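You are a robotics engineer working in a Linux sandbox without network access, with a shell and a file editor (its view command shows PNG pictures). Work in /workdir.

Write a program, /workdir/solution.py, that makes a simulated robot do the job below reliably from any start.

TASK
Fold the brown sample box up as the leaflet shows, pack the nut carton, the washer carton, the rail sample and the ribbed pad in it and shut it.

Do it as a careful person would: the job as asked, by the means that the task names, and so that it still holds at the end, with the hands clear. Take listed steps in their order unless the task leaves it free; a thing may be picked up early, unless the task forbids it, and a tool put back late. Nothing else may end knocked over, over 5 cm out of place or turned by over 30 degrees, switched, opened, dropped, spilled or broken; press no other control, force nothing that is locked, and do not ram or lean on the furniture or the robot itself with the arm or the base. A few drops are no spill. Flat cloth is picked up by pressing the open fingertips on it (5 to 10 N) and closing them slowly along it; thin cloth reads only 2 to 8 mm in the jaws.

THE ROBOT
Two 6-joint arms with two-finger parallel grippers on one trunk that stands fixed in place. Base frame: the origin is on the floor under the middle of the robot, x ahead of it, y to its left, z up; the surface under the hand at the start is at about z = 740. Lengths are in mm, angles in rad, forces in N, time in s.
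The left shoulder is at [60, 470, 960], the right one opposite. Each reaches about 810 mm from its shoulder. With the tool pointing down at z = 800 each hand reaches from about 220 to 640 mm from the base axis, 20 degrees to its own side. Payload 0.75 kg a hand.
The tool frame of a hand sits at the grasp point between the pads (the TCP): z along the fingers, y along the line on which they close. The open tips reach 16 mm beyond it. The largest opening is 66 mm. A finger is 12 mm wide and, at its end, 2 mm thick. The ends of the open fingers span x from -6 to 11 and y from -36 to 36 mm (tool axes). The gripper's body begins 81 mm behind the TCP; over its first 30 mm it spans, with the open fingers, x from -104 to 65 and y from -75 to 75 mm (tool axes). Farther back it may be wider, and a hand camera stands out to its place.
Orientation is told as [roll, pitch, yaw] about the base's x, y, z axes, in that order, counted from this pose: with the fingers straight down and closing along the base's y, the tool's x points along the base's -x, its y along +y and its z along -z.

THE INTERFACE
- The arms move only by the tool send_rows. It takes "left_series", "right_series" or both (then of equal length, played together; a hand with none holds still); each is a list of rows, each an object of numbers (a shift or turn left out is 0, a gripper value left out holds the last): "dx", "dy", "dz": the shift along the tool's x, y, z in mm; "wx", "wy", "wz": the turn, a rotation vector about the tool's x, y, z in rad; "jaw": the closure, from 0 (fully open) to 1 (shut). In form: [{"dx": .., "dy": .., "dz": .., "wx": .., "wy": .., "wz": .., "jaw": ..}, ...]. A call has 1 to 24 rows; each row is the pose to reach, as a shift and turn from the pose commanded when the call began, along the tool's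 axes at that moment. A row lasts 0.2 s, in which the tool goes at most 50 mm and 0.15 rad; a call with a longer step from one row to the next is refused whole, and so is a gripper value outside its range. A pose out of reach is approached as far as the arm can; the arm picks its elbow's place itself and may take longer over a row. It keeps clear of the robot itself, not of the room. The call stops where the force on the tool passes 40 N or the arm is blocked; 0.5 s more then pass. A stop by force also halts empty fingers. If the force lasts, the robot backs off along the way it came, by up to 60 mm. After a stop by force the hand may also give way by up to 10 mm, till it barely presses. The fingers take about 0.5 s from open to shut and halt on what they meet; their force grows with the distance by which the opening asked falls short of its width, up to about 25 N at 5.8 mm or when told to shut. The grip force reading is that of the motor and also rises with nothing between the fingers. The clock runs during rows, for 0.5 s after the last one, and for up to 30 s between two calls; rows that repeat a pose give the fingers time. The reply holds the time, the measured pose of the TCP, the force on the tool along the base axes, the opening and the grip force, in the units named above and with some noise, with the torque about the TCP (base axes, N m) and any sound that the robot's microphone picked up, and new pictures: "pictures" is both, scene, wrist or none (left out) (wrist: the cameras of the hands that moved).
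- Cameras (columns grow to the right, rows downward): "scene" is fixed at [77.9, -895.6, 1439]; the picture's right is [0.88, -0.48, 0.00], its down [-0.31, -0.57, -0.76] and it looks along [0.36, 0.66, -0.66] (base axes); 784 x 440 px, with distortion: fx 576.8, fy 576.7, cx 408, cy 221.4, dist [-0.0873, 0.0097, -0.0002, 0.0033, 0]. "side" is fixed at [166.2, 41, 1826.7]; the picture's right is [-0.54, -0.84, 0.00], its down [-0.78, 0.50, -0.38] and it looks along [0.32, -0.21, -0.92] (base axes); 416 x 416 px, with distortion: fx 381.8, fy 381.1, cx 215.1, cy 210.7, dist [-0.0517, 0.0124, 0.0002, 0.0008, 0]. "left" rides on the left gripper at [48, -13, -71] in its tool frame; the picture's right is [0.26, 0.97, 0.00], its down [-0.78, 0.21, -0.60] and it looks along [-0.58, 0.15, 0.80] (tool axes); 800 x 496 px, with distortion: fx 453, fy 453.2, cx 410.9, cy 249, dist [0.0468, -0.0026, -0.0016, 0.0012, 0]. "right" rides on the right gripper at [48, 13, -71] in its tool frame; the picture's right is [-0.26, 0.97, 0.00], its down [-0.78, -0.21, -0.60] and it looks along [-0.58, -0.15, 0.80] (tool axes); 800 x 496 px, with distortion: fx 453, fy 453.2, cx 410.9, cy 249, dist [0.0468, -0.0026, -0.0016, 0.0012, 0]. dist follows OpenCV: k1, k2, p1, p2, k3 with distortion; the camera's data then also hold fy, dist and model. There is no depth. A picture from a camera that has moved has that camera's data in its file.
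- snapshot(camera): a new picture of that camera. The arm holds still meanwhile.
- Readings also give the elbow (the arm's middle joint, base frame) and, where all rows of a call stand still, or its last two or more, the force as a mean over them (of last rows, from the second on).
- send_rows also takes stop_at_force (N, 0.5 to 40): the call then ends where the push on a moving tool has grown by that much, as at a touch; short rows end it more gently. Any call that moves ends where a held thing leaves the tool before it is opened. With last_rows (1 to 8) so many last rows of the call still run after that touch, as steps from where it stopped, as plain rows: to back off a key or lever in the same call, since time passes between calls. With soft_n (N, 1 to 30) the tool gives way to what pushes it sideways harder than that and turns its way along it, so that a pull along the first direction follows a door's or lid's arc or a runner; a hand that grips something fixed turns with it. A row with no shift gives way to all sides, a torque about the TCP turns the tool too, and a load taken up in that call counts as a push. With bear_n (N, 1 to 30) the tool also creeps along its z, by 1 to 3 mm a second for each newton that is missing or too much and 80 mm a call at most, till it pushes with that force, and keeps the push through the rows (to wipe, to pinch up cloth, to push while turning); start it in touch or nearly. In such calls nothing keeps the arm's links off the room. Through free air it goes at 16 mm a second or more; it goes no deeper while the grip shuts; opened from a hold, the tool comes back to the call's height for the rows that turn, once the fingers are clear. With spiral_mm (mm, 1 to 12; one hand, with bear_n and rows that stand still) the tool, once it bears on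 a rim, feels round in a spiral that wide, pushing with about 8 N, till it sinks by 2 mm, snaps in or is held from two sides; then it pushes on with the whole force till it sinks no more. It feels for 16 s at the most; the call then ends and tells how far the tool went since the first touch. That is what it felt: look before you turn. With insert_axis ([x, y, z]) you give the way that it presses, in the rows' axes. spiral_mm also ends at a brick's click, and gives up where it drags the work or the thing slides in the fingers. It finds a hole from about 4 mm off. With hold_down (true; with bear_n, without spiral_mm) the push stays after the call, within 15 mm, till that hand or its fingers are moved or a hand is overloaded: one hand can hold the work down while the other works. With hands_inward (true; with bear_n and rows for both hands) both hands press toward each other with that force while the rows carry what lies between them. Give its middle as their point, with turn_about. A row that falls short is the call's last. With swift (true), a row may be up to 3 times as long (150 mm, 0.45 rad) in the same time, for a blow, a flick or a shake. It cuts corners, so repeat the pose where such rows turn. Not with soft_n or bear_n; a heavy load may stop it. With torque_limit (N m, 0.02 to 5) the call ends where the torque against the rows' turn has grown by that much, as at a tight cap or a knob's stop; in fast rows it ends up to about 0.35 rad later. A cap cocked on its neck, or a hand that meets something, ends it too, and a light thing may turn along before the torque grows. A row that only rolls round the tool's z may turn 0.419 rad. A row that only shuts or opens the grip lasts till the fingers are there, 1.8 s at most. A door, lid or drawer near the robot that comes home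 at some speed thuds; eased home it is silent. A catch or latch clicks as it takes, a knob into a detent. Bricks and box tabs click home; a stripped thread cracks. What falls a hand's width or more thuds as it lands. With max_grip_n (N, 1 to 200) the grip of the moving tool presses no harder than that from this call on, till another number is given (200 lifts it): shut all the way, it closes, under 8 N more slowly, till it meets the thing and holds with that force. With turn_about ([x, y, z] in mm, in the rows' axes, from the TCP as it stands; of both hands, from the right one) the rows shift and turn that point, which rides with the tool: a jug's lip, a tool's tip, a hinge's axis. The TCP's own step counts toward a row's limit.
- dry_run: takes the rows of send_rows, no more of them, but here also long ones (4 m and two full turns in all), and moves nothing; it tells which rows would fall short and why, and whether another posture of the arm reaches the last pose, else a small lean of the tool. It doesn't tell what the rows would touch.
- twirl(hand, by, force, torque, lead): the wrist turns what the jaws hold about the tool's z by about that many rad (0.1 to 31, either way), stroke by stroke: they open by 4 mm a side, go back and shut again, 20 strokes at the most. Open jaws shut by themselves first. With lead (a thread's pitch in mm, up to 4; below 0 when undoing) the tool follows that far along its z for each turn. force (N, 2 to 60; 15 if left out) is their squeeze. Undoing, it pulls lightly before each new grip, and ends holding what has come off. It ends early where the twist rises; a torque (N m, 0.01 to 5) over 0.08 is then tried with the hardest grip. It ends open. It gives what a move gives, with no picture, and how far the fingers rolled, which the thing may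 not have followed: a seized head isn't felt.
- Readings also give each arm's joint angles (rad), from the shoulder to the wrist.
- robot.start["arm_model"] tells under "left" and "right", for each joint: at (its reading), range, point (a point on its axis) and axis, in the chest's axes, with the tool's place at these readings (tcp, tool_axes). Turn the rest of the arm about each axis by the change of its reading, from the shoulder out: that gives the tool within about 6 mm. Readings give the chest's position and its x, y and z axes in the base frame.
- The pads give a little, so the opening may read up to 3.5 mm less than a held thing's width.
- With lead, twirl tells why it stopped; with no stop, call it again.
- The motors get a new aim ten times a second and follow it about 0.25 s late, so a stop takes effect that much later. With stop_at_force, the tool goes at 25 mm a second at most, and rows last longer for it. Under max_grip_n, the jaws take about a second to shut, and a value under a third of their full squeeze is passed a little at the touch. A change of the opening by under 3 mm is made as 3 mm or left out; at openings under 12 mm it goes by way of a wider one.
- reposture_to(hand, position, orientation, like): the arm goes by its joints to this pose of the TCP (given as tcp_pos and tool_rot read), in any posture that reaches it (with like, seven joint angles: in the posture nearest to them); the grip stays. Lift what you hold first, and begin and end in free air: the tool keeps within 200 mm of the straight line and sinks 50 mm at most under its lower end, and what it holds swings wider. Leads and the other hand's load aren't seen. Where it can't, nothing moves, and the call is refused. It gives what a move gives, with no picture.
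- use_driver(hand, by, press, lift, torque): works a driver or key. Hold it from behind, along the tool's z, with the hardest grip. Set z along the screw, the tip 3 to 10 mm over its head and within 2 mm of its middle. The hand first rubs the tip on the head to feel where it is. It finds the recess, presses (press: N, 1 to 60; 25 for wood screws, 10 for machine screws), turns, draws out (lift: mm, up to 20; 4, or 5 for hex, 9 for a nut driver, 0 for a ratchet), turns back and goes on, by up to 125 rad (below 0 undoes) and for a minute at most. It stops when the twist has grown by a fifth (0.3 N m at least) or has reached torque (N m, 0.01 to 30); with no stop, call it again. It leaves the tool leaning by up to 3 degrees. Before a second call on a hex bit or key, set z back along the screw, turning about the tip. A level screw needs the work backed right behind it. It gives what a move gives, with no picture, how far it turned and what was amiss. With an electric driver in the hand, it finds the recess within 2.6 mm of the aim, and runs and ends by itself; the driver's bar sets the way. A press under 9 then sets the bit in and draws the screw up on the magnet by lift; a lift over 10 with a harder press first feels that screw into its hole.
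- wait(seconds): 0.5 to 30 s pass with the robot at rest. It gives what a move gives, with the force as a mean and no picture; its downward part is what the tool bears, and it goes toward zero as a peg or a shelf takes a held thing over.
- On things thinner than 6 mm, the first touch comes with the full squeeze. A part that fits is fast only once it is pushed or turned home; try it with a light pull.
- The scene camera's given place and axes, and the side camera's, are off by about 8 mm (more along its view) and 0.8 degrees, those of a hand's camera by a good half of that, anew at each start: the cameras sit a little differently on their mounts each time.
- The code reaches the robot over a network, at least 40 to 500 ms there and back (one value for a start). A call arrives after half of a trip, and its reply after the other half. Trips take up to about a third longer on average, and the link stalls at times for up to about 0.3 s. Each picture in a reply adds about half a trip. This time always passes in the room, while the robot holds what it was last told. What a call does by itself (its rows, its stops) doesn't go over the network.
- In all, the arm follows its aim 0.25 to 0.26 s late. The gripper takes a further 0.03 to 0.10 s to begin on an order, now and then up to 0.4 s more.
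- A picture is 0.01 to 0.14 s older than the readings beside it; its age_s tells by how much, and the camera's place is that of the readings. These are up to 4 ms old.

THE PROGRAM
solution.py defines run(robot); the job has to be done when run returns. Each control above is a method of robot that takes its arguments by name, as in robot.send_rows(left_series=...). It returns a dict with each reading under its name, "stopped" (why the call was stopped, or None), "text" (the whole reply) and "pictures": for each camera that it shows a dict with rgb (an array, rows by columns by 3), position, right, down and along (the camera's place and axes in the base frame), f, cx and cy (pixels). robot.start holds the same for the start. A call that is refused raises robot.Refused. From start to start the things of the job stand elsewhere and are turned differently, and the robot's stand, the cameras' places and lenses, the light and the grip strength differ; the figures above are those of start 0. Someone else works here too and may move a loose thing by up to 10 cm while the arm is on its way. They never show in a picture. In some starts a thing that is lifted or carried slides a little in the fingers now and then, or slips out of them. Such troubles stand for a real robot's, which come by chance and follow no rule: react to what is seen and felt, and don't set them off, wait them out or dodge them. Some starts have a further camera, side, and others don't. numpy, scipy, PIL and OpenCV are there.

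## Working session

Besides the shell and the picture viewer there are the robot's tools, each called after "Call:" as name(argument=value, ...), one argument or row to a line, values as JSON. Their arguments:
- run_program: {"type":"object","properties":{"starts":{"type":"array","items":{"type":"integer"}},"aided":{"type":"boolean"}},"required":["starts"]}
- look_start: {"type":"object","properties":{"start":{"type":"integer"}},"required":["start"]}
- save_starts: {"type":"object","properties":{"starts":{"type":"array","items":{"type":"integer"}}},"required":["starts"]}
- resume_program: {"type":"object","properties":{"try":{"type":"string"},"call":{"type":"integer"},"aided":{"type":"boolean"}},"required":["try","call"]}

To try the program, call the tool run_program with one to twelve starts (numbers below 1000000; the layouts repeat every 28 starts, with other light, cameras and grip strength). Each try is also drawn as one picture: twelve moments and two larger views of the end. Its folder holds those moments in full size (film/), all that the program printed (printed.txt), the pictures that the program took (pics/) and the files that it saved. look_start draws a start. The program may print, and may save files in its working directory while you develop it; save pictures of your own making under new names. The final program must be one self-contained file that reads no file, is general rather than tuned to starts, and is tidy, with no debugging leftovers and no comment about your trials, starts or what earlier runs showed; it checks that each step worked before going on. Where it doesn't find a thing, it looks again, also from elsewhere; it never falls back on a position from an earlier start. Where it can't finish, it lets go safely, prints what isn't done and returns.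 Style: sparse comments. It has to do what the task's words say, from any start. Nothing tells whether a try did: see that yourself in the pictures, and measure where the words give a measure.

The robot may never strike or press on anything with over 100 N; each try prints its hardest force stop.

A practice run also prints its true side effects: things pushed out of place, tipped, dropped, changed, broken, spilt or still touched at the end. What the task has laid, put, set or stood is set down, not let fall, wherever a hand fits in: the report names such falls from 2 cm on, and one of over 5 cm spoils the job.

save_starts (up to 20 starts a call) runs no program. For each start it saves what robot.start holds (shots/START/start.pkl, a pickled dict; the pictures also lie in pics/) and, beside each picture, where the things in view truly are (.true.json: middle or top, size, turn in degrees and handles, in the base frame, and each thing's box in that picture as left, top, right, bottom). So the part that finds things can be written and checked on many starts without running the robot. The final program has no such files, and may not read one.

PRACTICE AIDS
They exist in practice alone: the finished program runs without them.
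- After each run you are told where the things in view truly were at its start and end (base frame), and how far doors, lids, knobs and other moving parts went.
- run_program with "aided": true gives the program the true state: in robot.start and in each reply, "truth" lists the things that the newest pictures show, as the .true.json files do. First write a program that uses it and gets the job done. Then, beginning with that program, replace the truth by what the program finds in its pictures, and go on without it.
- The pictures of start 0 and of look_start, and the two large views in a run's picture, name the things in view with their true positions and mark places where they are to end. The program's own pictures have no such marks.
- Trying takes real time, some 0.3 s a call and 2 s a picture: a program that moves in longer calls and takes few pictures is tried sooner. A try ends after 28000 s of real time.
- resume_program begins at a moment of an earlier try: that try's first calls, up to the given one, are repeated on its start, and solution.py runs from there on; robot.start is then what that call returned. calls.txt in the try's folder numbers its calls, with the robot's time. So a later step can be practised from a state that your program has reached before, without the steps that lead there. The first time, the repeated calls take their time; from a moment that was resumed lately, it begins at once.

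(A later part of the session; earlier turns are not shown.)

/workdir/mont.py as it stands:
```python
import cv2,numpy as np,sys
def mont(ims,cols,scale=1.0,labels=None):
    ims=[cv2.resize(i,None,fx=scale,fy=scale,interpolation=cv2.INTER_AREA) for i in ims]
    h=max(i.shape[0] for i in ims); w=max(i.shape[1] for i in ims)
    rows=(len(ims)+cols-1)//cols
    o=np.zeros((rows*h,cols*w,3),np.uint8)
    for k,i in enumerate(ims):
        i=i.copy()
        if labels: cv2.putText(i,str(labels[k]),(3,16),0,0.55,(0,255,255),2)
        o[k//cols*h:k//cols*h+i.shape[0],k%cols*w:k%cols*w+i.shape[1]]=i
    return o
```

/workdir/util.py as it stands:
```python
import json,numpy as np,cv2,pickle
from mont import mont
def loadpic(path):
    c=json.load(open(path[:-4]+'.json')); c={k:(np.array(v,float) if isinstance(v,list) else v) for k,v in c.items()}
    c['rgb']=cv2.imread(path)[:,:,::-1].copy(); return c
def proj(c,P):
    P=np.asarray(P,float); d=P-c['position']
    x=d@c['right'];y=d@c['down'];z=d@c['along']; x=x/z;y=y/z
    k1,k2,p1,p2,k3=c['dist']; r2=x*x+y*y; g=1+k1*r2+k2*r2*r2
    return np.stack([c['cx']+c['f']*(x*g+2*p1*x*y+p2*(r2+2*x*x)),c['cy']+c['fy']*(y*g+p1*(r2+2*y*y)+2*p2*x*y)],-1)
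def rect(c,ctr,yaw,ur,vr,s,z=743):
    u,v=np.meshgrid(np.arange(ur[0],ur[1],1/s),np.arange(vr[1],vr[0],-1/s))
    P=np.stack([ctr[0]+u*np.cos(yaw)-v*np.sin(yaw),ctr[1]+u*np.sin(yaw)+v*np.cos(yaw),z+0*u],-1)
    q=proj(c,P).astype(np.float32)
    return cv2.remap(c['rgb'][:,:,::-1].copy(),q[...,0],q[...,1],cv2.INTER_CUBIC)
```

View /workdir/v/m.png

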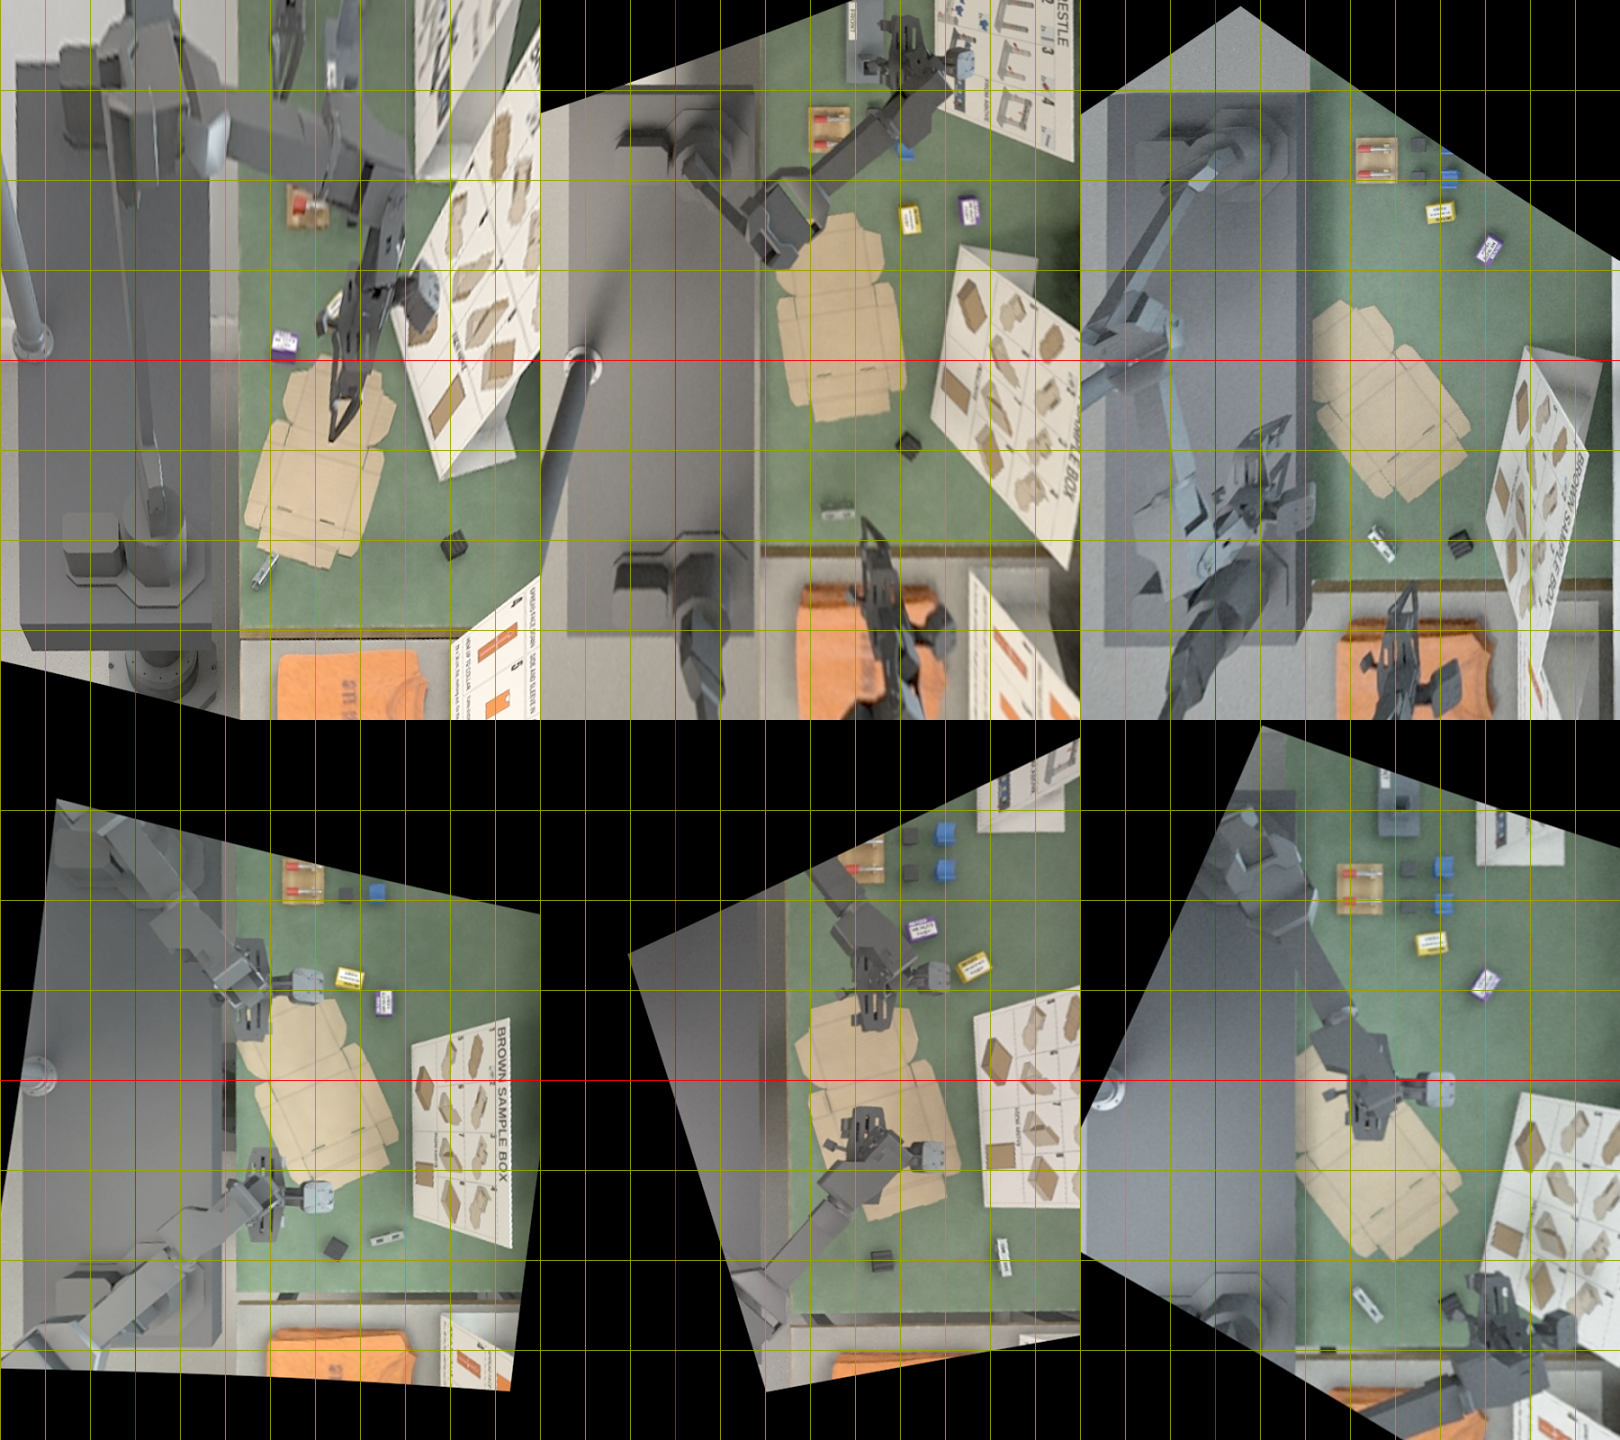

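```bash
cd /workdir; cat > lib1.py <<'E'
import numpy as np, pickle
from scipy.spatial.transform import Rotation as Rot
R0=np.diag([-1.,1,-1])
KEYS=('dx','dy','dz','wx','wy','wz','jaw')
SG={'left':-1,'right':1}
TIP=np.array([2.6,0,16.])
FR=np.array([.0015,.014,.006,.002,.003,.003]); BIAS=np.array([0,.006,-.002,0,.003,0])
LOG=open('out.txt','w')
def say(*a): print(*a,file=LOG,flush=True)
def rv(w): return Rot.from_rotvec(w).as_matrix()
def lg(R): return Rot.from_matrix(R).as_rotvec()
def Rz(a): return rv([0,0,a])
def Ry(a): return rv([0,a,0])
def Rx(a): return rv([a,0,0])
def pose(r,h): return np.array(r[h+'_tcp_pos'],float), Rot.from_euler('xyz',r[h+'_tool_rot']).as_matrix()@R0
def tool(yaw,lean=0,toward=0):
    y,l,t=np.radians([yaw,lean,toward]); return rv(l*np.array([np.sin(t),-np.cos(t),0]))@Rz(y)@R0
def fk(h,q):
    s=SG[h]; A=Rz(s*q[0])@Ry(q[1]); sh=np.array([60,-470*s,960.]); e=sh+A@[59.6,0,300]
    B=A@Ry(q[2]); w=e+B@[0,0,300]; R=B@Rz(s*q[3])@Ry(q[4])@Rz(s*q[5])
    return w+200*R[:,2],R
def ik(h,p,R):
    s=SG[h]; w=p-200*R[:,2]-[60,-470*s,960]; r=np.hypot(w[0],w[1]); d=np.linalg.norm(w); L=np.hypot(59.6,300); b=np.arctan2(59.6,300)
    c=(d*d-L*L-9e4)/(600*L)
    if c>1: raise ValueError(f'{h} unreachable {p.round()} {d:.0f}')
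    g=np.arccos(c); q1=np.arctan2(r,w[2])-np.arctan2(300*np.sin(g),L+300*c)-b; q2=g+b; y=np.arctan2(w[1],w[0])
    M=(Rz(y)@Ry(q1+q2)).T@R
    return np.array([s*y,q1,q2,s*np.arctan2(M[1,2],M[0,2]),np.arccos(M[2,2]),s*np.arctan2(M[2,1],-M[2,0])])
class Bot:
    "all targets: box frame, tip point"
    def __init__(s,robot,off,box):
        s.robot=robot; s.r=robot.start; s.off=off; s.C={h:list(pose(s.r,h)) for h in SG}; s.jaw={h:1-s.r[h+'_gripper_width']/66 for h in SG}; s.log=[]
        s.jaw={h:float(np.clip(j,0,1)) for h,j in s.jaw.items()}
        s.setbox(box); s.T={h:list(s.true(h)) for h in SG}; s.fr={h:np.zeros(6) for h in SG}; s.ang={}
    def setbox(s,box): s.bp=np.array([box[0],box[1],740.]); s.bR=Rz(np.radians(box[2]))
    def true(s,h):
        p,R=fk(h,ik(h,*pose(s.r,h))+s.off[h]); return p+R@TIP,R
    def where(s,h,f=0):
        p,R=s.true(h); return s.bR.T@(p+R[:,1]*f*s.r[h+'_gripper_width']/2-s.bp)
    def rec(s,r,tag=''):
        s.r=r; d={k:v for k,v in r.items() if k!='pictures'}; d['pictures']={c:{k:v for k,v in p.items() if k!='rgb'} for c,p in r.get('pictures',{}).items()}
        d['tag']=tag; s.log.append(d)
        for l in r['text'].split('\n'):
            if not any(l.startswith(k+':') for k in r) and 'joints allow' not in l: say('   !',l[:300])
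        if r.get('stopped'): say('   STOP',r['stopped'])
        if r.get('truth'):
            t=r['truth']; t=t['things'] if isinstance(t,dict) else t
            o=[]
            for x in t:
                n=x['name'][17:]
                if 'now' in x and abs(x['now']-s.ang.get(n,0))>0.5: o.append(f"{n}={x['now']:.0f}"); s.ang[n]=x['now']
                if x['name']=='brown sample box':
                    k=f"box {x['centre']} {x['yaw']} tilt {x['tilt']}"
                    if k!=s.ang.get('box'): o.append(k); s.ang['box']=k
                    s.truebox=x
            say('      truth',', '.join(o))
    def snap(s,c='side'):
        r=s.robot.snapshot(camera=c); old=s.r; s.rec(r); s.r=old if 'left_tcp_pos' not in r else r
    def save(s): pickle.dump(s.log,open('log.pkl','wb'))
    def move(s,step=30,turn=0.12,tag='',hold=0,f={},**kw):
        paths={h:kw.pop(h) for h in SG if h in kw}; seq={}
        for h,ws in paths.items():
            p0,Ra=s.T[h]; j=s.jaw[h]; out=[]; q0=ik(h,p0-Ra@TIP,Ra)
            for w in ws:
                R=s.bR@w[1] if len(w)>1 and w[1] is not None else Ra; j=w[2] if len(w)>2 else j
                p=s.bp+s.bR@np.array(w[0],float)-R[:,1]*f.get(h,0)*33*(1-j) if w[0] is not None else p0
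                a=lg(Ra.T@R); n=max(int(np.ceil(max(np.linalg.norm(p-p0)/step,np.linalg.norm(a)/turn))),1)
                for k in range(1,n+1):
                    Rk=Ra@rv(a*k/n); q=ik(h,p0+(p-p0)*k/n-Rk@TIP,Rk); s.fr[h]=np.clip(s.fr[h]+(q-q0)/.002,-1,1); q0=q
                    out.append((*fk(h,q-s.off[h]+FR*s.fr[h]-BIAS),j))
                p0,Ra=p,R
            seq[h]=out; s.T[h]=[p0,Ra]
        n=max(map(len,seq.values()))+hold
        for h in seq: seq[h]+=[seq[h][-1]]*(n-len(seq[h]))
        pic=kw.pop('pictures','none')
        for a in range(0,n,24):
            args={}
            for h in seq:
                p0,Ra=s.C[h]; args[h+'_series']=[dict(zip(KEYS,map(float,[*(Ra.T@(p-p0)),*lg(Ra.T@R),j]))) for p,R,j in seq[h][a:a+24]]
                p,R,s.jaw[h]=seq[h][a:a+24][-1]; s.C[h]=[p,R]
            r=s.robot.send_rows(**args,**kw,pictures=pic if a+24>=n else 'none')
            if r['stopped'] or a+24>=n:
                s.r=r
                for h in seq:
                    p,R=s.true(h); say(f"{tag} t={r['time_s']} {h[0]} at {s.where(h,f.get(h,0)).round(1)} lag {(s.bR.T@(p-s.T[h][0])).round(1)} {np.degrees(np.linalg.norm(lg(R@s.T[h][1].T))):.1f}deg F {(s.bR.T@r[h+'_ft_force']).round()} w {r[h+'_gripper_width']}")
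            s.rec(r,tag)
            if r['stopped']: raise RuntimeError('stopped')
        return r
OFF24={'left':np.array([-0.0016,0.007,-0.013,-0.0024,0.0237,-0.0034]),'right':np.array([0.0226,0.0026,-0.0011,-0.0568,-0.0142,0.0312])}
E
cat > exp.py <<'E'
def run(robot):
    b=Bot(robot,OFF24,(402,-45,-8.0))
    try:
        RL=tool(-70,35,-80); RR=tool(90,20,0)
        b.move(left=[((10,45,60),RL,1.)],right=[((-157,-10,40),RR,0.)],f={'right':1},tag='over')
        b.move(left=[((10,45,8),)],right=[((-157,-10,8),)],f={'right':1},step=15,tag='near')
        for z in (3,-1,-5,-9): b.move(left=[((10,45,z),)],right=[((-157,-10,max(z-3,-3)),)],f={'right':1},tag='down')
        for u in (-148,-144,-140): b.move(right=[((u,-10,-3),)],f={'right':1},step=4,tag='push',pictures='wrist' if u==-140 else 'none')
        for a in (10,20,30): b.move(right=[((-96.3-44*np.cos(np.radians(a)),-10,44*np.sin(np.radians(a))-3),)],f={'right':1},step=4,tag=f'arc{a}',pictures='both')
        b.move(right=[((-120,-10,22),)],f={'right':1},step=5,tag='fwd',pictures='scene')
        b.move(right=[((-145,-10,20),)],f={'right':1},step=10,tag='back',pictures='scene')
        for u,z in ((-100,25),(-80,28),(-65,20)):
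            b.move(right=[((u,-10,z),)],f={'right':1},step=10,tag='fwd',pictures='both')
            b.move(right=[((-135,-10,20),)],f={'right':1},step=10,tag='back',pictures='scene')
        b.robot.wait(seconds=10); b.snap('scene')
    finally: b.save()
E
cat lib1.py exp.py > solution.py; python3 -c "
from lib1 import *
print(tool(90,20,0).round(2))"
```

```text
[[-0.   -0.94  0.34]
 [-1.    0.    0.  ]
 [-0.   -0.34 -0.94]]
```

Call:
run_program(
  starts=[24],
  aided=true,
)

```text
start 24: the program crashed; ended at 4 s after 1 calls; force stops 0; side effects: none; picture: runs/005_start24/film.png
truly, at the start (base frame, mm): brown sample box middle [402.0, -45.0, 741.0], turned -8.0 degrees; nut carton middle [432.0, 356.0, 749.0], turned 172.0 degrees; brown sample box inside top [402.0, -43.0, 743.0], turned -8.0 degrees; washer carton middle [293.0, 285.0, 749.0], turned -59.0 degrees; rail sample middle [441.0, -330.0, 750.0], turned -111.0 degrees; ribbed pad middle [659.0, -319.0, 749.0], turned 154.0 degrees; brown sample box left front ear middle [268.0, -130.0, 741.0], turned to -0.0 degrees (shut 90.0, open 0.0); brown sample box front wall middle [388.0, -145.0, 741.0], turned to -0.0 degrees (shut 90.0, open 0.0); brown sample box wall top middle [384.0, -172.0, 741.0], turned to -0.0 degrees (shut 90.0, open 0.0); brown sample box inner wall middle [381.0, -198.0, 741.0], turned to 0.0 degrees (shut 90.0, open 0.0); brown sample box left side middle [282.0, -28.0, 741.0], turned to 0.0 degrees (shut 90.0, open 0.0); brown sample box left back ear middle [296.0, 71.0, 741.0], turned to 0.0 degrees (shut 90.0, open 0.0); brown sample box right front ear middle [507.0, -162.0, 741.0], turned to -0.0 degrees (shut 90.0, open 0.0); brown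 sample box left lid wing middle [319.0, 168.0, 741.0], turned to 0.0 degrees (shut 90.0, open 0.0); brown sample box right side middle [521.0, -61.0, 741.0], turned to 0.0 degrees (shut 90.0, open 0.0); brown sample box back wall middle [415.0, 55.0, 741.0], turned to -0.0 degrees (shut 90.0, open 0.0)
truly, at the end (base frame, mm): brown sample box middle [402.0, -45.0, 741.0], turned -8.0 degrees; nut carton middle [432.0, 356.0, 749.0], turned 172.0 degrees; brown sample box inside top [402.0, -43.0, 743.0], turned -8.0 degrees; washer carton middle [293.0, 285.0, 749.0], turned -59.0 degrees; rail sample middle [441.0, -330.0, 750.0], turned -111.0 degrees; ribbed pad middle [659.0, -319.0, 749.0], turned 154.0 degrees; brown sample box back wall middle [415.0, 55.0, 741.0], turned to -0.0 degrees (shut 90.0, open 0.0); brown sample box left front ear middle [268.0, -130.0, 741.0], turned to -0.0 degrees (shut 90.0, open 0.0); brown sample box front wall middle [388.0, -145.0, 741.0], turned to -0.0 degrees (shut 90.0, open 0.0); brown sample box left side middle [282.0, -28.0, 741.0], turned to 0.0 degrees (shut 90.0, open 0.0); brown sample box wall top middle [384.0, -172.0, 741.0], turned to -0.0 degrees (shut 90.0, open 0.0); brown sample box inner wall middle [381.0, -198.0, 741.0], turned to 0.0 degrees (shut 90.0, open 0.0); brown sample box left back ear middle [296.0, 71.0, 741.0], turned to 0.0 degrees (shut 90.0, open 0.0); brown sample box right back ear middle [535.0, 38.0, 741.0], turned to 0.0 degrees (shut 90.0, open 0.0); brown sample box right side middle [521.0, -61.0, 741.0], turned to 0.0 degrees (shut 90.0, open 0.0); brown sample box lid middle [428.0, 150.0, 741.0], turned to 0.0 degrees (shut 90.0, open 0.0)
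truly, parts that move: brown sample box left front ear turns from 90 (shut) to 0 (open) degrees: -0 at the start, -0 to -0 on the way, -0 at the end; brown sample box front wall turns from 90 (shut) to 0 (open) degrees: -0 at the start, -0 to -0 on the way, -0 at the end; brown sample box wall top turns from 90 (shut) to 0 (open) degrees: -0 at the start, -0 to -0 on the way, -0 at the end; brown sample box inner wall turns from 90 (shut) to 0 (open) degrees: 0 at the start, 0 to 0 on the way, 0 at the end; brown sample box left side turns from 90 (shut) to 0 (open) degrees: 0 at the start, 0 to 0 on the way, 0 at the end; brown sample box left back ear turns from 90 (shut) to 0 (open) degrees: 0 at the start, 0 to 0 on the way, 0 at the end; brown sample box right front ear turns from 90 (shut) to 0 (open) degrees: -0 at the start, -0 to -0 on the way, -0 at the end; brown sample box left lid wing turns from 90 (shut) to 0 (open) degrees: 0 at the start, 0 to 0 on the way, 0 at the end
Traceback (most recent call last):
  File "solution.py", line 94, in run
    b.move(left=[((10,45,60),RL,1.)],right=[((-157,-10,40),RR,0.)],f={'right':1},tag='over')
    ~~~~~~^^^^^^^^^^^^^^^^^^^^^^^^^^^^^^^^^^^^^^^^^^^^^^^^^^^^^^^^^^^^^^^^^^^^^^^^^^^^^^^^^^
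  File "solution.py", line 87, in move
    if r['stopped']: raise RuntimeError('stopped')
                     ^^^^^^^^^^^^^^^^^^^^^^^^^^^^^
RuntimeError: stopped
```

```bash
cd /workdir; cat runs/005_start24/out.txt; ls runs/005_start24/film
```

```text
over t=3.4 l at [-11.6  46.1  63.6] lag [-21.6   1.1   3.6] 3.8deg F [ 4. -2. -2.] w 0.0
over t=3.4 r at [-87.1 -45.5  38. ] lag [ 66.8 -49.5  -2.6] 26.4deg F [ 4.  9. -7.] w 66.0
   STOP stopped in row 13 (right hand): the arm was blocked (hand on the other arm); the commanded pose is now the measured one
      truth box [402.0, -45.0, 741.0] -8.0 tilt 0
00_0s.png
01_0s.png
02_0s.png
03_0s.png
04_0s.png
05_0s.png
06_4s.png
07_4s.png
08_4s.png
09_4s.png
10_4s.png
11_4s.png
```

View /workdir/runs/005_start24/film.png

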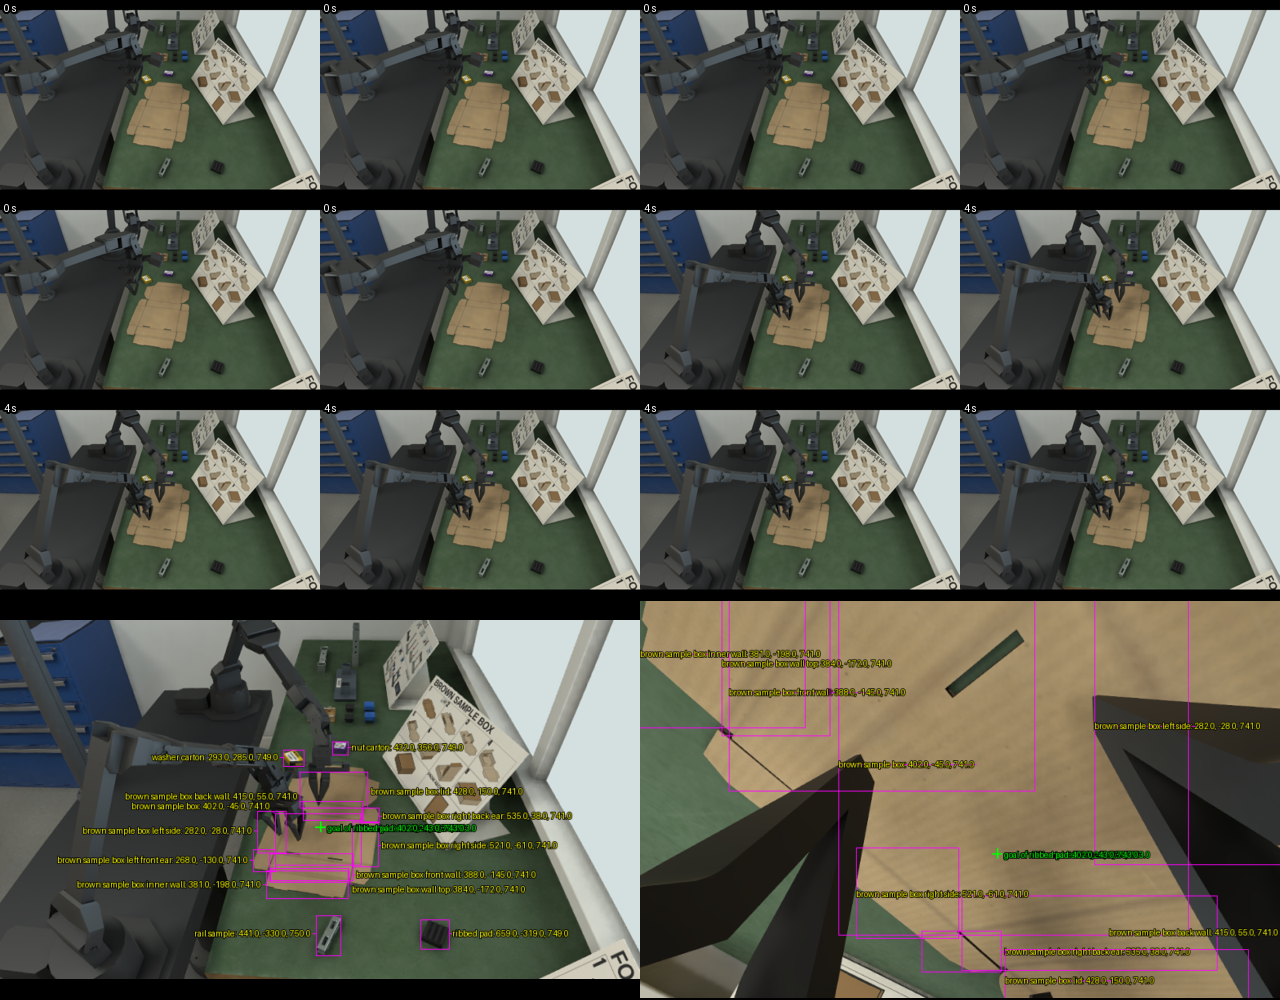

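```bash
cd /workdir; cat > exp.py <<'E'
def run(robot):
    b=Bot(robot,OFF24,(402,-45,-8.0))
    try:
        b.move(left=[((-60,150,60),tool(0,20,-90),0.)],right=[((-50,-130,110),tool(90,50,90),0.)],pictures='wrist',tag='see')
        b.move(left=[((-60,150,60),tool(-90,20,-90),0.)],right=[((-50,-130,110),)],pictures='wrist',tag='see')
        b.move(left=[((-60,150,60),tool(-135,20,-90),1.)],right=[((-50,-130,110),)],pictures='wrist',tag='see')
        RL=tool(-70,40,-80); RR=tool(90,20,0); V=-50
        b.move(left=[((30,100,60),RL,0.)],right=[((-157,-130,60),RR,0.)],f={'right':1},tag='over')
        b.move(left=[((30,70,8),)],right=[((-157,V,8),)],f={'right':1},step=15,tag='near')
        for z in (3,-1,-5,-9): b.move(left=[((30,70,z),)],right=[((-157,V,max(z-3,-3)),)],f={'right':1},tag='down')
        for u in (-148,-144,-140): b.move(right=[((u,V,-3),)],f={'right':1},step=4,tag='push',pictures='wrist' if u==-140 else 'none')
        for a in (10,20,30): b.move(right=[((-96.3-44*np.cos(np.radians(a)),V,44*np.sin(np.radians(a))-3),)],f={'right':1},step=4,tag=f'arc{a}',pictures='both')
        b.move(right=[((-120,V,22),)],f={'right':1},step=5,tag='fwd',pictures='scene')
        b.move(right=[((-145,V,20),)],f={'right':1},step=10,tag='back',pictures='scene')
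        for u,z in ((-100,25),(-80,28),(-65,20)):
            b.move(right=[((u,V,z),)],f={'right':1},step=10,tag='fwd',pictures='both')
            b.move(right=[((-135,V,20),)],f={'right':1},step=10,tag='back',pictures='scene')
        b.robot.wait(seconds=10); b.snap('scene')
    finally: b.save()
E
cat lib1.py exp.py > solution.py
```

```text
(no output)
```

Call:
run_program(
  starts=[24],
  aided=true,
)

```text
start 24: the program ran to its end; ended at 54 s after 25 calls; force stops 0; side effects: sb box back is still touched; picture: runs/006_start24/film.png
truly, at the start (base frame, mm): brown sample box middle [402.0, -45.0, 741.0], turned -8.0 degrees; nut carton middle [432.0, 356.0, 749.0], turned 172.0 degrees; brown sample box inside top [402.0, -43.0, 743.0], turned -8.0 degrees; washer carton middle [293.0, 285.0, 749.0], turned -59.0 degrees; rail sample middle [441.0, -330.0, 750.0], turned -111.0 degrees; ribbed pad middle [659.0, -319.0, 749.0], turned 154.0 degrees; brown sample box left front ear middle [268.0, -130.0, 741.0], turned to -0.0 degrees (shut 90.0, open 0.0); brown sample box front wall middle [388.0, -145.0, 741.0], turned to -0.0 degrees (shut 90.0, open 0.0); brown sample box wall top middle [384.0, -172.0, 741.0], turned to -0.0 degrees (shut 90.0, open 0.0); brown sample box inner wall middle [381.0, -198.0, 741.0], turned to 0.0 degrees (shut 90.0, open 0.0); brown sample box left side middle [282.0, -28.0, 741.0], turned to 0.0 degrees (shut 90.0, open 0.0); brown sample box left back ear middle [296.0, 71.0, 741.0], turned to 0.0 degrees (shut 90.0, open 0.0); brown sample box right front ear middle [507.0, -162.0, 741.0], turned to -0.0 degrees (shut 90.0, open 0.0); brown sample box left lid wing middle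 [319.0, 168.0, 741.0], turned to 0.0 degrees (shut 90.0, open 0.0); brown sample box right side middle [521.0, -61.0, 741.0], turned to 0.0 degrees (shut 90.0, open 0.0); brown sample box back wall middle [415.0, 55.0, 741.0], turned to -0.0 degrees (shut 90.0, open 0.0)
truly, at the end (base frame, mm): brown sample box middle [408.0, -54.0, 741.0], turned -9.0 degrees; nut carton middle [432.0, 356.0, 749.0], turned 172.0 degrees; brown sample box inside top [409.0, -52.0, 743.0], turned -9.0 degrees; washer carton middle [293.0, 285.0, 749.0], turned -59.0 degrees; rail sample middle [441.0, -330.0, 750.0], turned -111.0 degrees; ribbed pad middle [659.0, -319.0, 749.0], turned 154.0 degrees; brown sample box back wall middle [423.0, 46.0, 741.0], turned to 0.1 degrees (shut 90.0, open 0.0); brown sample box left front ear middle [274.0, -137.0, 742.0], turned to -0.0 degrees (shut 90.0, open 0.0); brown sample box left side middle [289.0, -36.0, 742.0], turned to 0.0 degrees (shut 90.0, open 0.0); brown sample box right back ear middle [543.0, 27.0, 742.0], turned to 0.1 degrees (shut 90.0, open 0.0); brown sample box right side middle [528.0, -72.0, 742.0], turned to 0.1 degrees (shut 90.0, open 0.0); brown sample box lid middle [438.0, 140.0, 742.0], turned to -0.0 degrees (shut 90.0, open 0.0); brown sample box front wall middle [393.0, -154.0, 742.0], turned to -0.0 degrees (shut 90.0, open 0.0); brown sample box right lid wing middle [547.0, 127.0, 742.0], turned to 0.0 degrees (shut 90.0, open 0.0); brown sample box wall top middle [389.0, -181.0, 742.0], turned to -0.0 degrees (shut 90.0, open 0.0); brown sample box left back ear middle [304.0, 63.0, 742.0], turned to 0.0 degrees (shut 90.0, open 0.0)
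truly, parts that move: brown sample box left front ear turns from 90 (shut) to 0 (open) degrees: -0 at the start, -0 to -0 on the way, -0 at the end; brown sample box front wall turns from 90 (shut) to 0 (open) degrees: -0 at the start, -0 to -0 on the way, -0 at the end; brown sample box wall top turns from 90 (shut) to 0 (open) degrees: -0 at the start, -0 to -0 on the way, -0 at the end; brown sample box inner wall turns from 90 (shut) to 0 (open) degrees: 0 at the start, 0 to 0 on the way, -0 at the end; brown sample box left side turns from 90 (shut) to 0 (open) degrees: 0 at the start, 0 to 0 on the way, 0 at the end; brown sample box left back ear turns from 90 (shut) to 0 (open) degrees: 0 at the start, 0 to 0 on the way, 0 at the end; brown sample box right front ear turns from 90 (shut) to 0 (open) degrees: -0 at the start, -0 to -0 on the way, -0 at the end; brown sample box left lid wing turns from 90 (shut) to 0 (open) degrees: 0 at the start, 0 to 0 on the way, 0 at the end
```

```bash
cd /workdir; d=$(ls -d runs/* | tail -1); cat $d/out.txt; ls $d/pics | grep png | tr '\n' ' '
```

```text
see t=3.6 l at [-61.3 149.7  60.2] lag [-1.3 -0.3  0.2] 0.1deg F [ 1. -1.  3.] w 66.0
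see t=3.6 r at [ -50.9 -130.1  109.7] lag [-0.9 -0.1 -0.3] 0.1deg F [0. 1. 4.] w 66.0
      truth box [402.0, -45.0, 741.0] -8.0 tilt 0
see t=7.4 l at [-60.  149.8  60.2] lag [ 0.  -0.2  0.2] 0.3deg F [ 8. -5. -5.] w 66.0
see t=7.4 r at [ -51.3 -130.4  109.3] lag [-1.3 -0.4 -0.7] 0.3deg F [1. 0. 3.] w 66.0
      truth 
see t=9.8 l at [-59.8 149.4  61.2] lag [ 0.2 -0.6  1.2] 0.5deg F [ 9. -5. -5.] w 0.0
see t=9.8 r at [ -51.5 -130.3  109. ] lag [-1.5 -0.3 -1. ] 0.3deg F [1. 1. 3.] w 66.0
      truth 
over t=13.1 l at [28.3 98.  59.7] lag [-1.7 -2.  -0.3] 0.4deg F [-8.  5.  4.] w 66.0
over t=13.1 r at [-155.8 -129.5   60.1] lag [1.1 0.3 0.3] 0.5deg F [-2. -8.  1.] w 66.0
      truth 
near t=15.0 l at [31.  69.6 10. ] lag [ 1.  -0.4  2. ] 0.1deg F [-8.  5.  7.] w 66.0
near t=15.0 r at [-154.6  -70.3   23.9] lag [  2.3 -19.8  16.1] 0.9deg F [ -2. -10.   6.] w 66.0
      truth box [403.0, -47.0, 741.0] -8.0 tilt 0
down t=16.0 l at [32.7 67.9  9.6] lag [ 2.7 -2.1  6.6] 0.7deg F [-8.  7. 10.] w 65.6
down t=16.0 r at [-154.8  -70.2   23.7] lag [  2.2 -19.8  23.9] 0.8deg F [-2. -9.  7.] w 66.0
      truth box [403.0, -48.0, 741.0] -8.0 tilt 0
down t=16.9 l at [34.3 66.4  9.4] lag [ 4.3 -3.6 10.4] 1.1deg F [-8.  7. 13.] w 65.6
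down t=16.9 r at [-154.8  -70.1   23.7] lag [  2.2 -19.7  26.9] 0.8deg F [-2. -8.  7.] w 66.0
      truth box [405.0, -50.0, 741.0] -8.0 tilt 0
down t=17.9 l at [35.9 65.2  9. ] lag [ 5.9 -4.8 14. ] 1.8deg F [-8.  5. 15.] w 65.4
down t=17.9 r at [-154.8  -70.    23.7] lag [  2.2 -19.6  26.9] 0.8deg F [-2. -8.  8.] w 66.0
      truth box [406.0, -51.0, 741.0] -8.0 tilt 0
down t=18.8 l at [37.5 63.8  8.7] lag [ 7.5 -6.2 17.7] 2.2deg F [-8.  7. 18.] w 65.2
down t=18.8 r at [-154.8  -70.    23.7] lag [  2.2 -19.6  26.9] 0.8deg F [-2. -8.  7.] w 66.0
      truth box [407.0, -53.0, 741.0] -8.0 tilt 0
push t=20.2 r at [-154.2  -68.8   23.7] lag [ -6.2 -18.1  26.8] 1.4deg F [-5. -8.  8.] w 66.0
      truth box [407.0, -53.0, 741.0] -9.0 tilt 0
push t=21.4 r at [-142.1  -71.9   21.5] lag [  1.9 -22.   24.6] 0.4deg F [-2. -4.  4.] w 66.0
      truth box [408.0, -53.0, 741.0] -9.0 tilt 0
push t=22.5 r at [-139.9  -71.9   21.6] lag [  0.1 -22.   24.7] 0.4deg F [-3. -7.  3.] w 66.0
      truth 
arc10 t=23.8 r at [-139.1  -70.6   29.5] lag [  0.5 -20.6  25. ] 0.4deg F [ 0.  1. -7.] w 66.0
      truth 
arc20 t=25.2 r at [-137.4  -70.7   36.8] lag [  0.2 -20.7  24.8] 0.5deg F [-0.  1. -7.] w 66.0
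      truth 
arc30 t=26.8 r at [-134.   -71.2   43.6] lag [  0.4 -21.2  24.7] 0.5deg F [ 0.  0. -7.] w 66.0
      truth 
fwd t=28.4 r at [-119.2  -73.4   46.3] lag [  0.8 -23.4  24.2] 0.5deg F [-2. -3. -1.] w 66.0
      truth 
back t=29.9 r at [-144.   -70.8   46.1] lag [  1.  -20.8  26. ] 0.2deg F [ 3.  9. -6.] w 66.0
      truth 
fwd t=31.8 r at [-99.4 -72.9  48.6] lag [  0.5 -22.8  23.7] 0.6deg F [-3. -8.  1.] w 66.0
      truth box [408.0, -54.0, 741.0] -9.0 tilt 0
back t=33.6 r at [-134.2  -70.8   45.9] lag [  0.8 -20.8  25.9] 0.2deg F [ 3. 10. -4.] w 66.0
      truth 
fwd t=35.7 r at [-79.7 -71.7  51.4] lag [  0.3 -21.8  23.5] 0.3deg F [-3. -9.  2.] w 66.0
      truth 
back t=37.9 r at [-133.6  -70.5   45.9] lag [  1.4 -20.6  25.9] 0.2deg F [ 2. 10. -5.] w 66.0
      truth 
fwd t=40.1 r at [-64.6 -73.4  43. ] lag [  0.4 -23.5  23. ] 0.6deg F [-4. -8.  3.] w 66.0
      truth 
back t=42.5 r at [-134.5  -70.3   45.5] lag [  0.4 -20.5  25.6] 0.4deg F [ 3. 10. -6.] w 66.0
      truth 
   ! taken
      truth 
000_left.png 000_right.png 000_scene.png 000_side.png 001_left.png 001_right.png 002_left.png 002_right.png 004_left.png 004_right.png 015_right.png 016_right.png 016_scene.png 017_right.png 017_scene.png 018_right.png 018_scene.png 019_scene.png 020_scene.png 021_right.png 021_scene.png 022_scene.png 023_right.png 023_scene.png 024_scene.png 025_right.png 025_scene.png 026_scene.png 029_scene.png 
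```

```bash
cd /workdir; cat > kin.py <<'E'
from lib0 import *
def axes(h,q):
    s=SG[h]; sh=np.array([60,-470*s,960.]); A0=Rz(s*q[0]); A=A0@Ry(q[1]); e=sh+A@[59.6,0,300]; B=A@Ry(q[2]); w=e+B@[0,0,300]; Cc=B@Rz(s*q[3]); R=Cc@Ry(q[4])
    return np.array([sh,sh,e,w,w,w]),np.array([[0,0,s],A0[:,1],A0[:,1],s*B[:,2],Cc[:,1],s*R[:,2]])
E
python3 -c "
from kin import *
np.set_printoptions(precision=3,suppress=True,linewidth=200)
L=pickle.load(open('runs/006_start24/log.pkl','rb'))
print(L[4]['text']); print([k for k in L[4]])
for l in L[4:9]: print(np.delete(l['left_joint angles'],2),l['left_ft_force'],l['left_torque'])
"; python3 -c "
from mont import *
g=['runs/006_start24/pics/%s.png'%x for x in ('001_right','002_right','004_right','016_scene')]
cv2.imwrite('v/m.png',mont([(255*(cv2.imread(x)[::-1 if 'ri' in x else 1,::-1 if 'ri' in x else 1]/255)**.7).astype(np.uint8) for x in g],2,1))"
```

```text
time_s: 15.0
left_tcp_pos: [444.1, 29.7, 763.8]
left_tool_rot: [-0.131, -0.686, -1.3]
left_ft_force: [-6.9, 5.9, 7.1]
left_torque: [0.07, 0.07, -0.16]
left_gripper_width: 66.0
left_grip_force: 0.1
left_joint angles: [0.695, 0.843, 0.0, 1.45, 1.021, 0.578, -1.463]
left_elbow: [262.9, 301.0, 1115.0]
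right_tcp_pos: [265.5, -101.2, 788.8]
right_tool_rot: [-0.318, 0.015, 1.408]
right_ft_force: [-3.7, -9.8, 6.3]
right_torque: [0.52, 0.5, 0.41]
right_gripper_width: 66.0
right_grip_force: 0.0
right_joint angles: [1.21, 0.51, 0.0, 1.857, -0.456, 0.78, 0.126]
right_elbow: [129.9, -283.9, 1193.1]
right hand out of reach, approached as far as the arm can: row 6 (row 6: the arm would meet the robot's body; short by 11.0 mm and 0.0 rad)
left joints allow a turn about the tool's z of: [1.571, -4.538]
right joints allow a turn about the tool's z of: [2.793, 0.0]
chest position: [-0.0, -0.1, 959.9]
chest axes: [[1.0, 0.0, 0.0001], [0.0, 1.0, 0.0], [-0.0001, 0.0, 1.0]]
['stopped', 'text', 'time_s', 'left_tcp_pos', 'left_tool_rot', 'left_ft_force', 'left_torque', 'left_gripper_width', 'left_grip_force', 'left_joint angles', 'left_elbow', 'right_tcp_pos', 'right_tool_rot', 'right_ft_force', 'right_torque', 'right_gripper_width', 'right_grip_force', 'right_joint angles', 'right_elbow', 'right hand out of reach, approached as far as the arm can', "left joints allow a turn about the tool's z of", "right joints allow a turn about the tool's z of", 'chest position', 'chest axes', 'truth', 'pictures', 'tag']
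[ 0.695  0.843  1.45   1.021  0.578 -1.463] [-6.9, 5.9, 7.1] [0.07, 0.07, -0.16]
[ 0.695  0.848  1.445  1.035  0.574 -1.48 ] [-6.9, 7.8, 9.7] [0.05, -0.03, -0.15]
[ 0.695  0.853  1.438  1.042  0.571 -1.489] [-7.3, 8.2, 13.1] [0.09, -0.08, -0.07]
[ 0.695  0.857  1.433  1.056  0.567 -1.506] [-7.0, 6.4, 15.0] [0.09, -0.2, -0.03]
[ 0.695  0.862  1.429  1.068  0.564 -1.522] [-6.9, 8.5, 18.2] [0.09, -0.27, 0.02]
```

View /workdir/v/m.png

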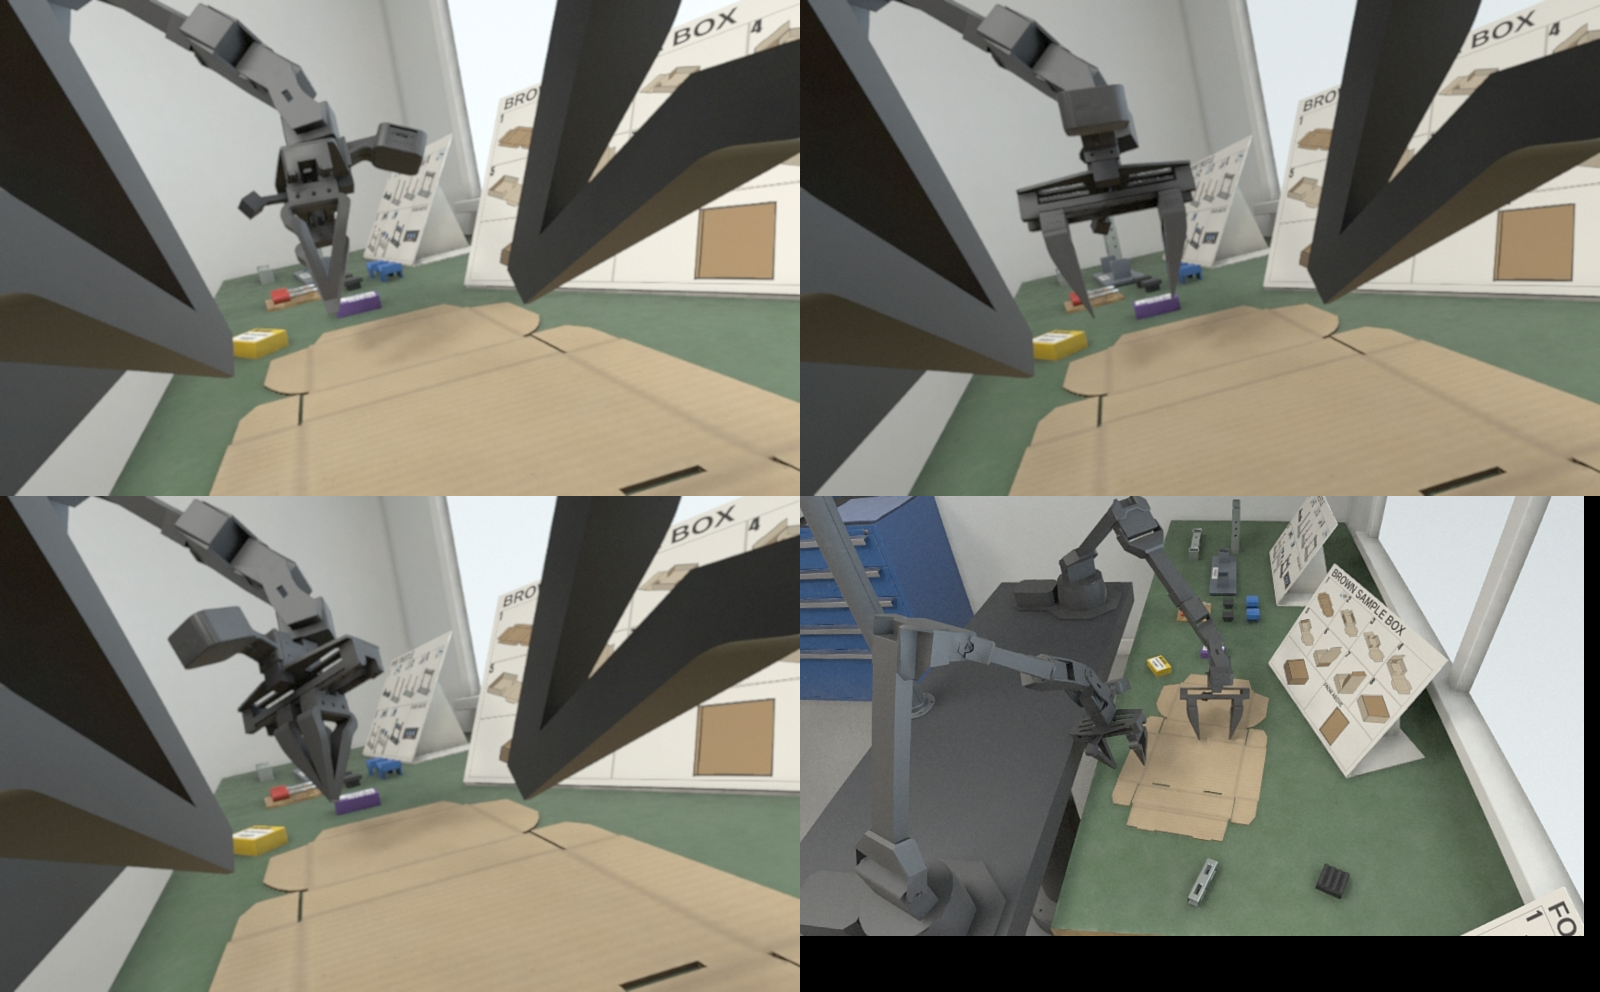

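```bash
cd /workdir; python3 -c "
from util import *
from lib1 import *
L=pickle.load(open('runs/006_start24/log.pkl','rb'))
ims=[]
for k,f,ax in ((0,'001',0),(1,'002',1)):
    l=L[k]; c=loadpic(f'runs/006_start24/pics/{f}_right.png')
    p,R=fk('right',ik('right',*pose(l,'right'))+OFF24['right']); x=np.array([2.31,-1.94,-4.36,-0.17,0.18,-0.03]); s=1
    Rm=rv(np.radians(x[3:]))@np.array([[-.256*s,.9667,0],[-.7759,-.2054*s,-.5965],[-.5766,-.1527*s,.8026]]).T; pm=np.array([48.1,12.6*s,-70.5-2.2])+x[:3]+[-.7,.9,0]
    c['position']=p+R@pm; c['right'],c['down'],c['along']=(R@rv([0.0008,0.0035,0])@Rm).T
    p,R=fk('left',ik('left',*pose(l,'left'))+OFF24['left']); print(R.T@(c['position']-p))
    a,z=np.meshgrid(np.arange(-130,130,1/3),np.arange(-230,30,1/3)); q=proj(c,p+a[...,None]*R[:,ax]+z[...,None]*R[:,2]).astype(np.float32)
    im=cv2.remap(c['rgb'][:,:,::-1].copy(),q[...,0],q[...,1],cv2.INTER_CUBIC); im=(255*(im/255.)**.6).astype(np.uint8)
    for v in range(-120,130,20): cv2.line(im,((v+130)*3,0),((v+130)*3,780),(0,0,255) if v==0 else (0,200,200),1); cv2.putText(im,str(v),((v+130)*3,12),0,.4,(0,0,255))
    for v in range(-220,30,20): cv2.line(im,(0,(v+230)*3),(780,(v+230)*3),(0,0,255) if v==0 else (0,200,200),1); cv2.putText(im,str(v),(0,(v+230)*3),0,.4,(0,0,255))
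    ims.append(im)
cv2.imwrite('v/m.png',mont(ims,2,1))"
```

```text
[   3.62527929 -383.47567271   77.10470748]
[-380.80804377   -4.92642755   79.18973903]
```

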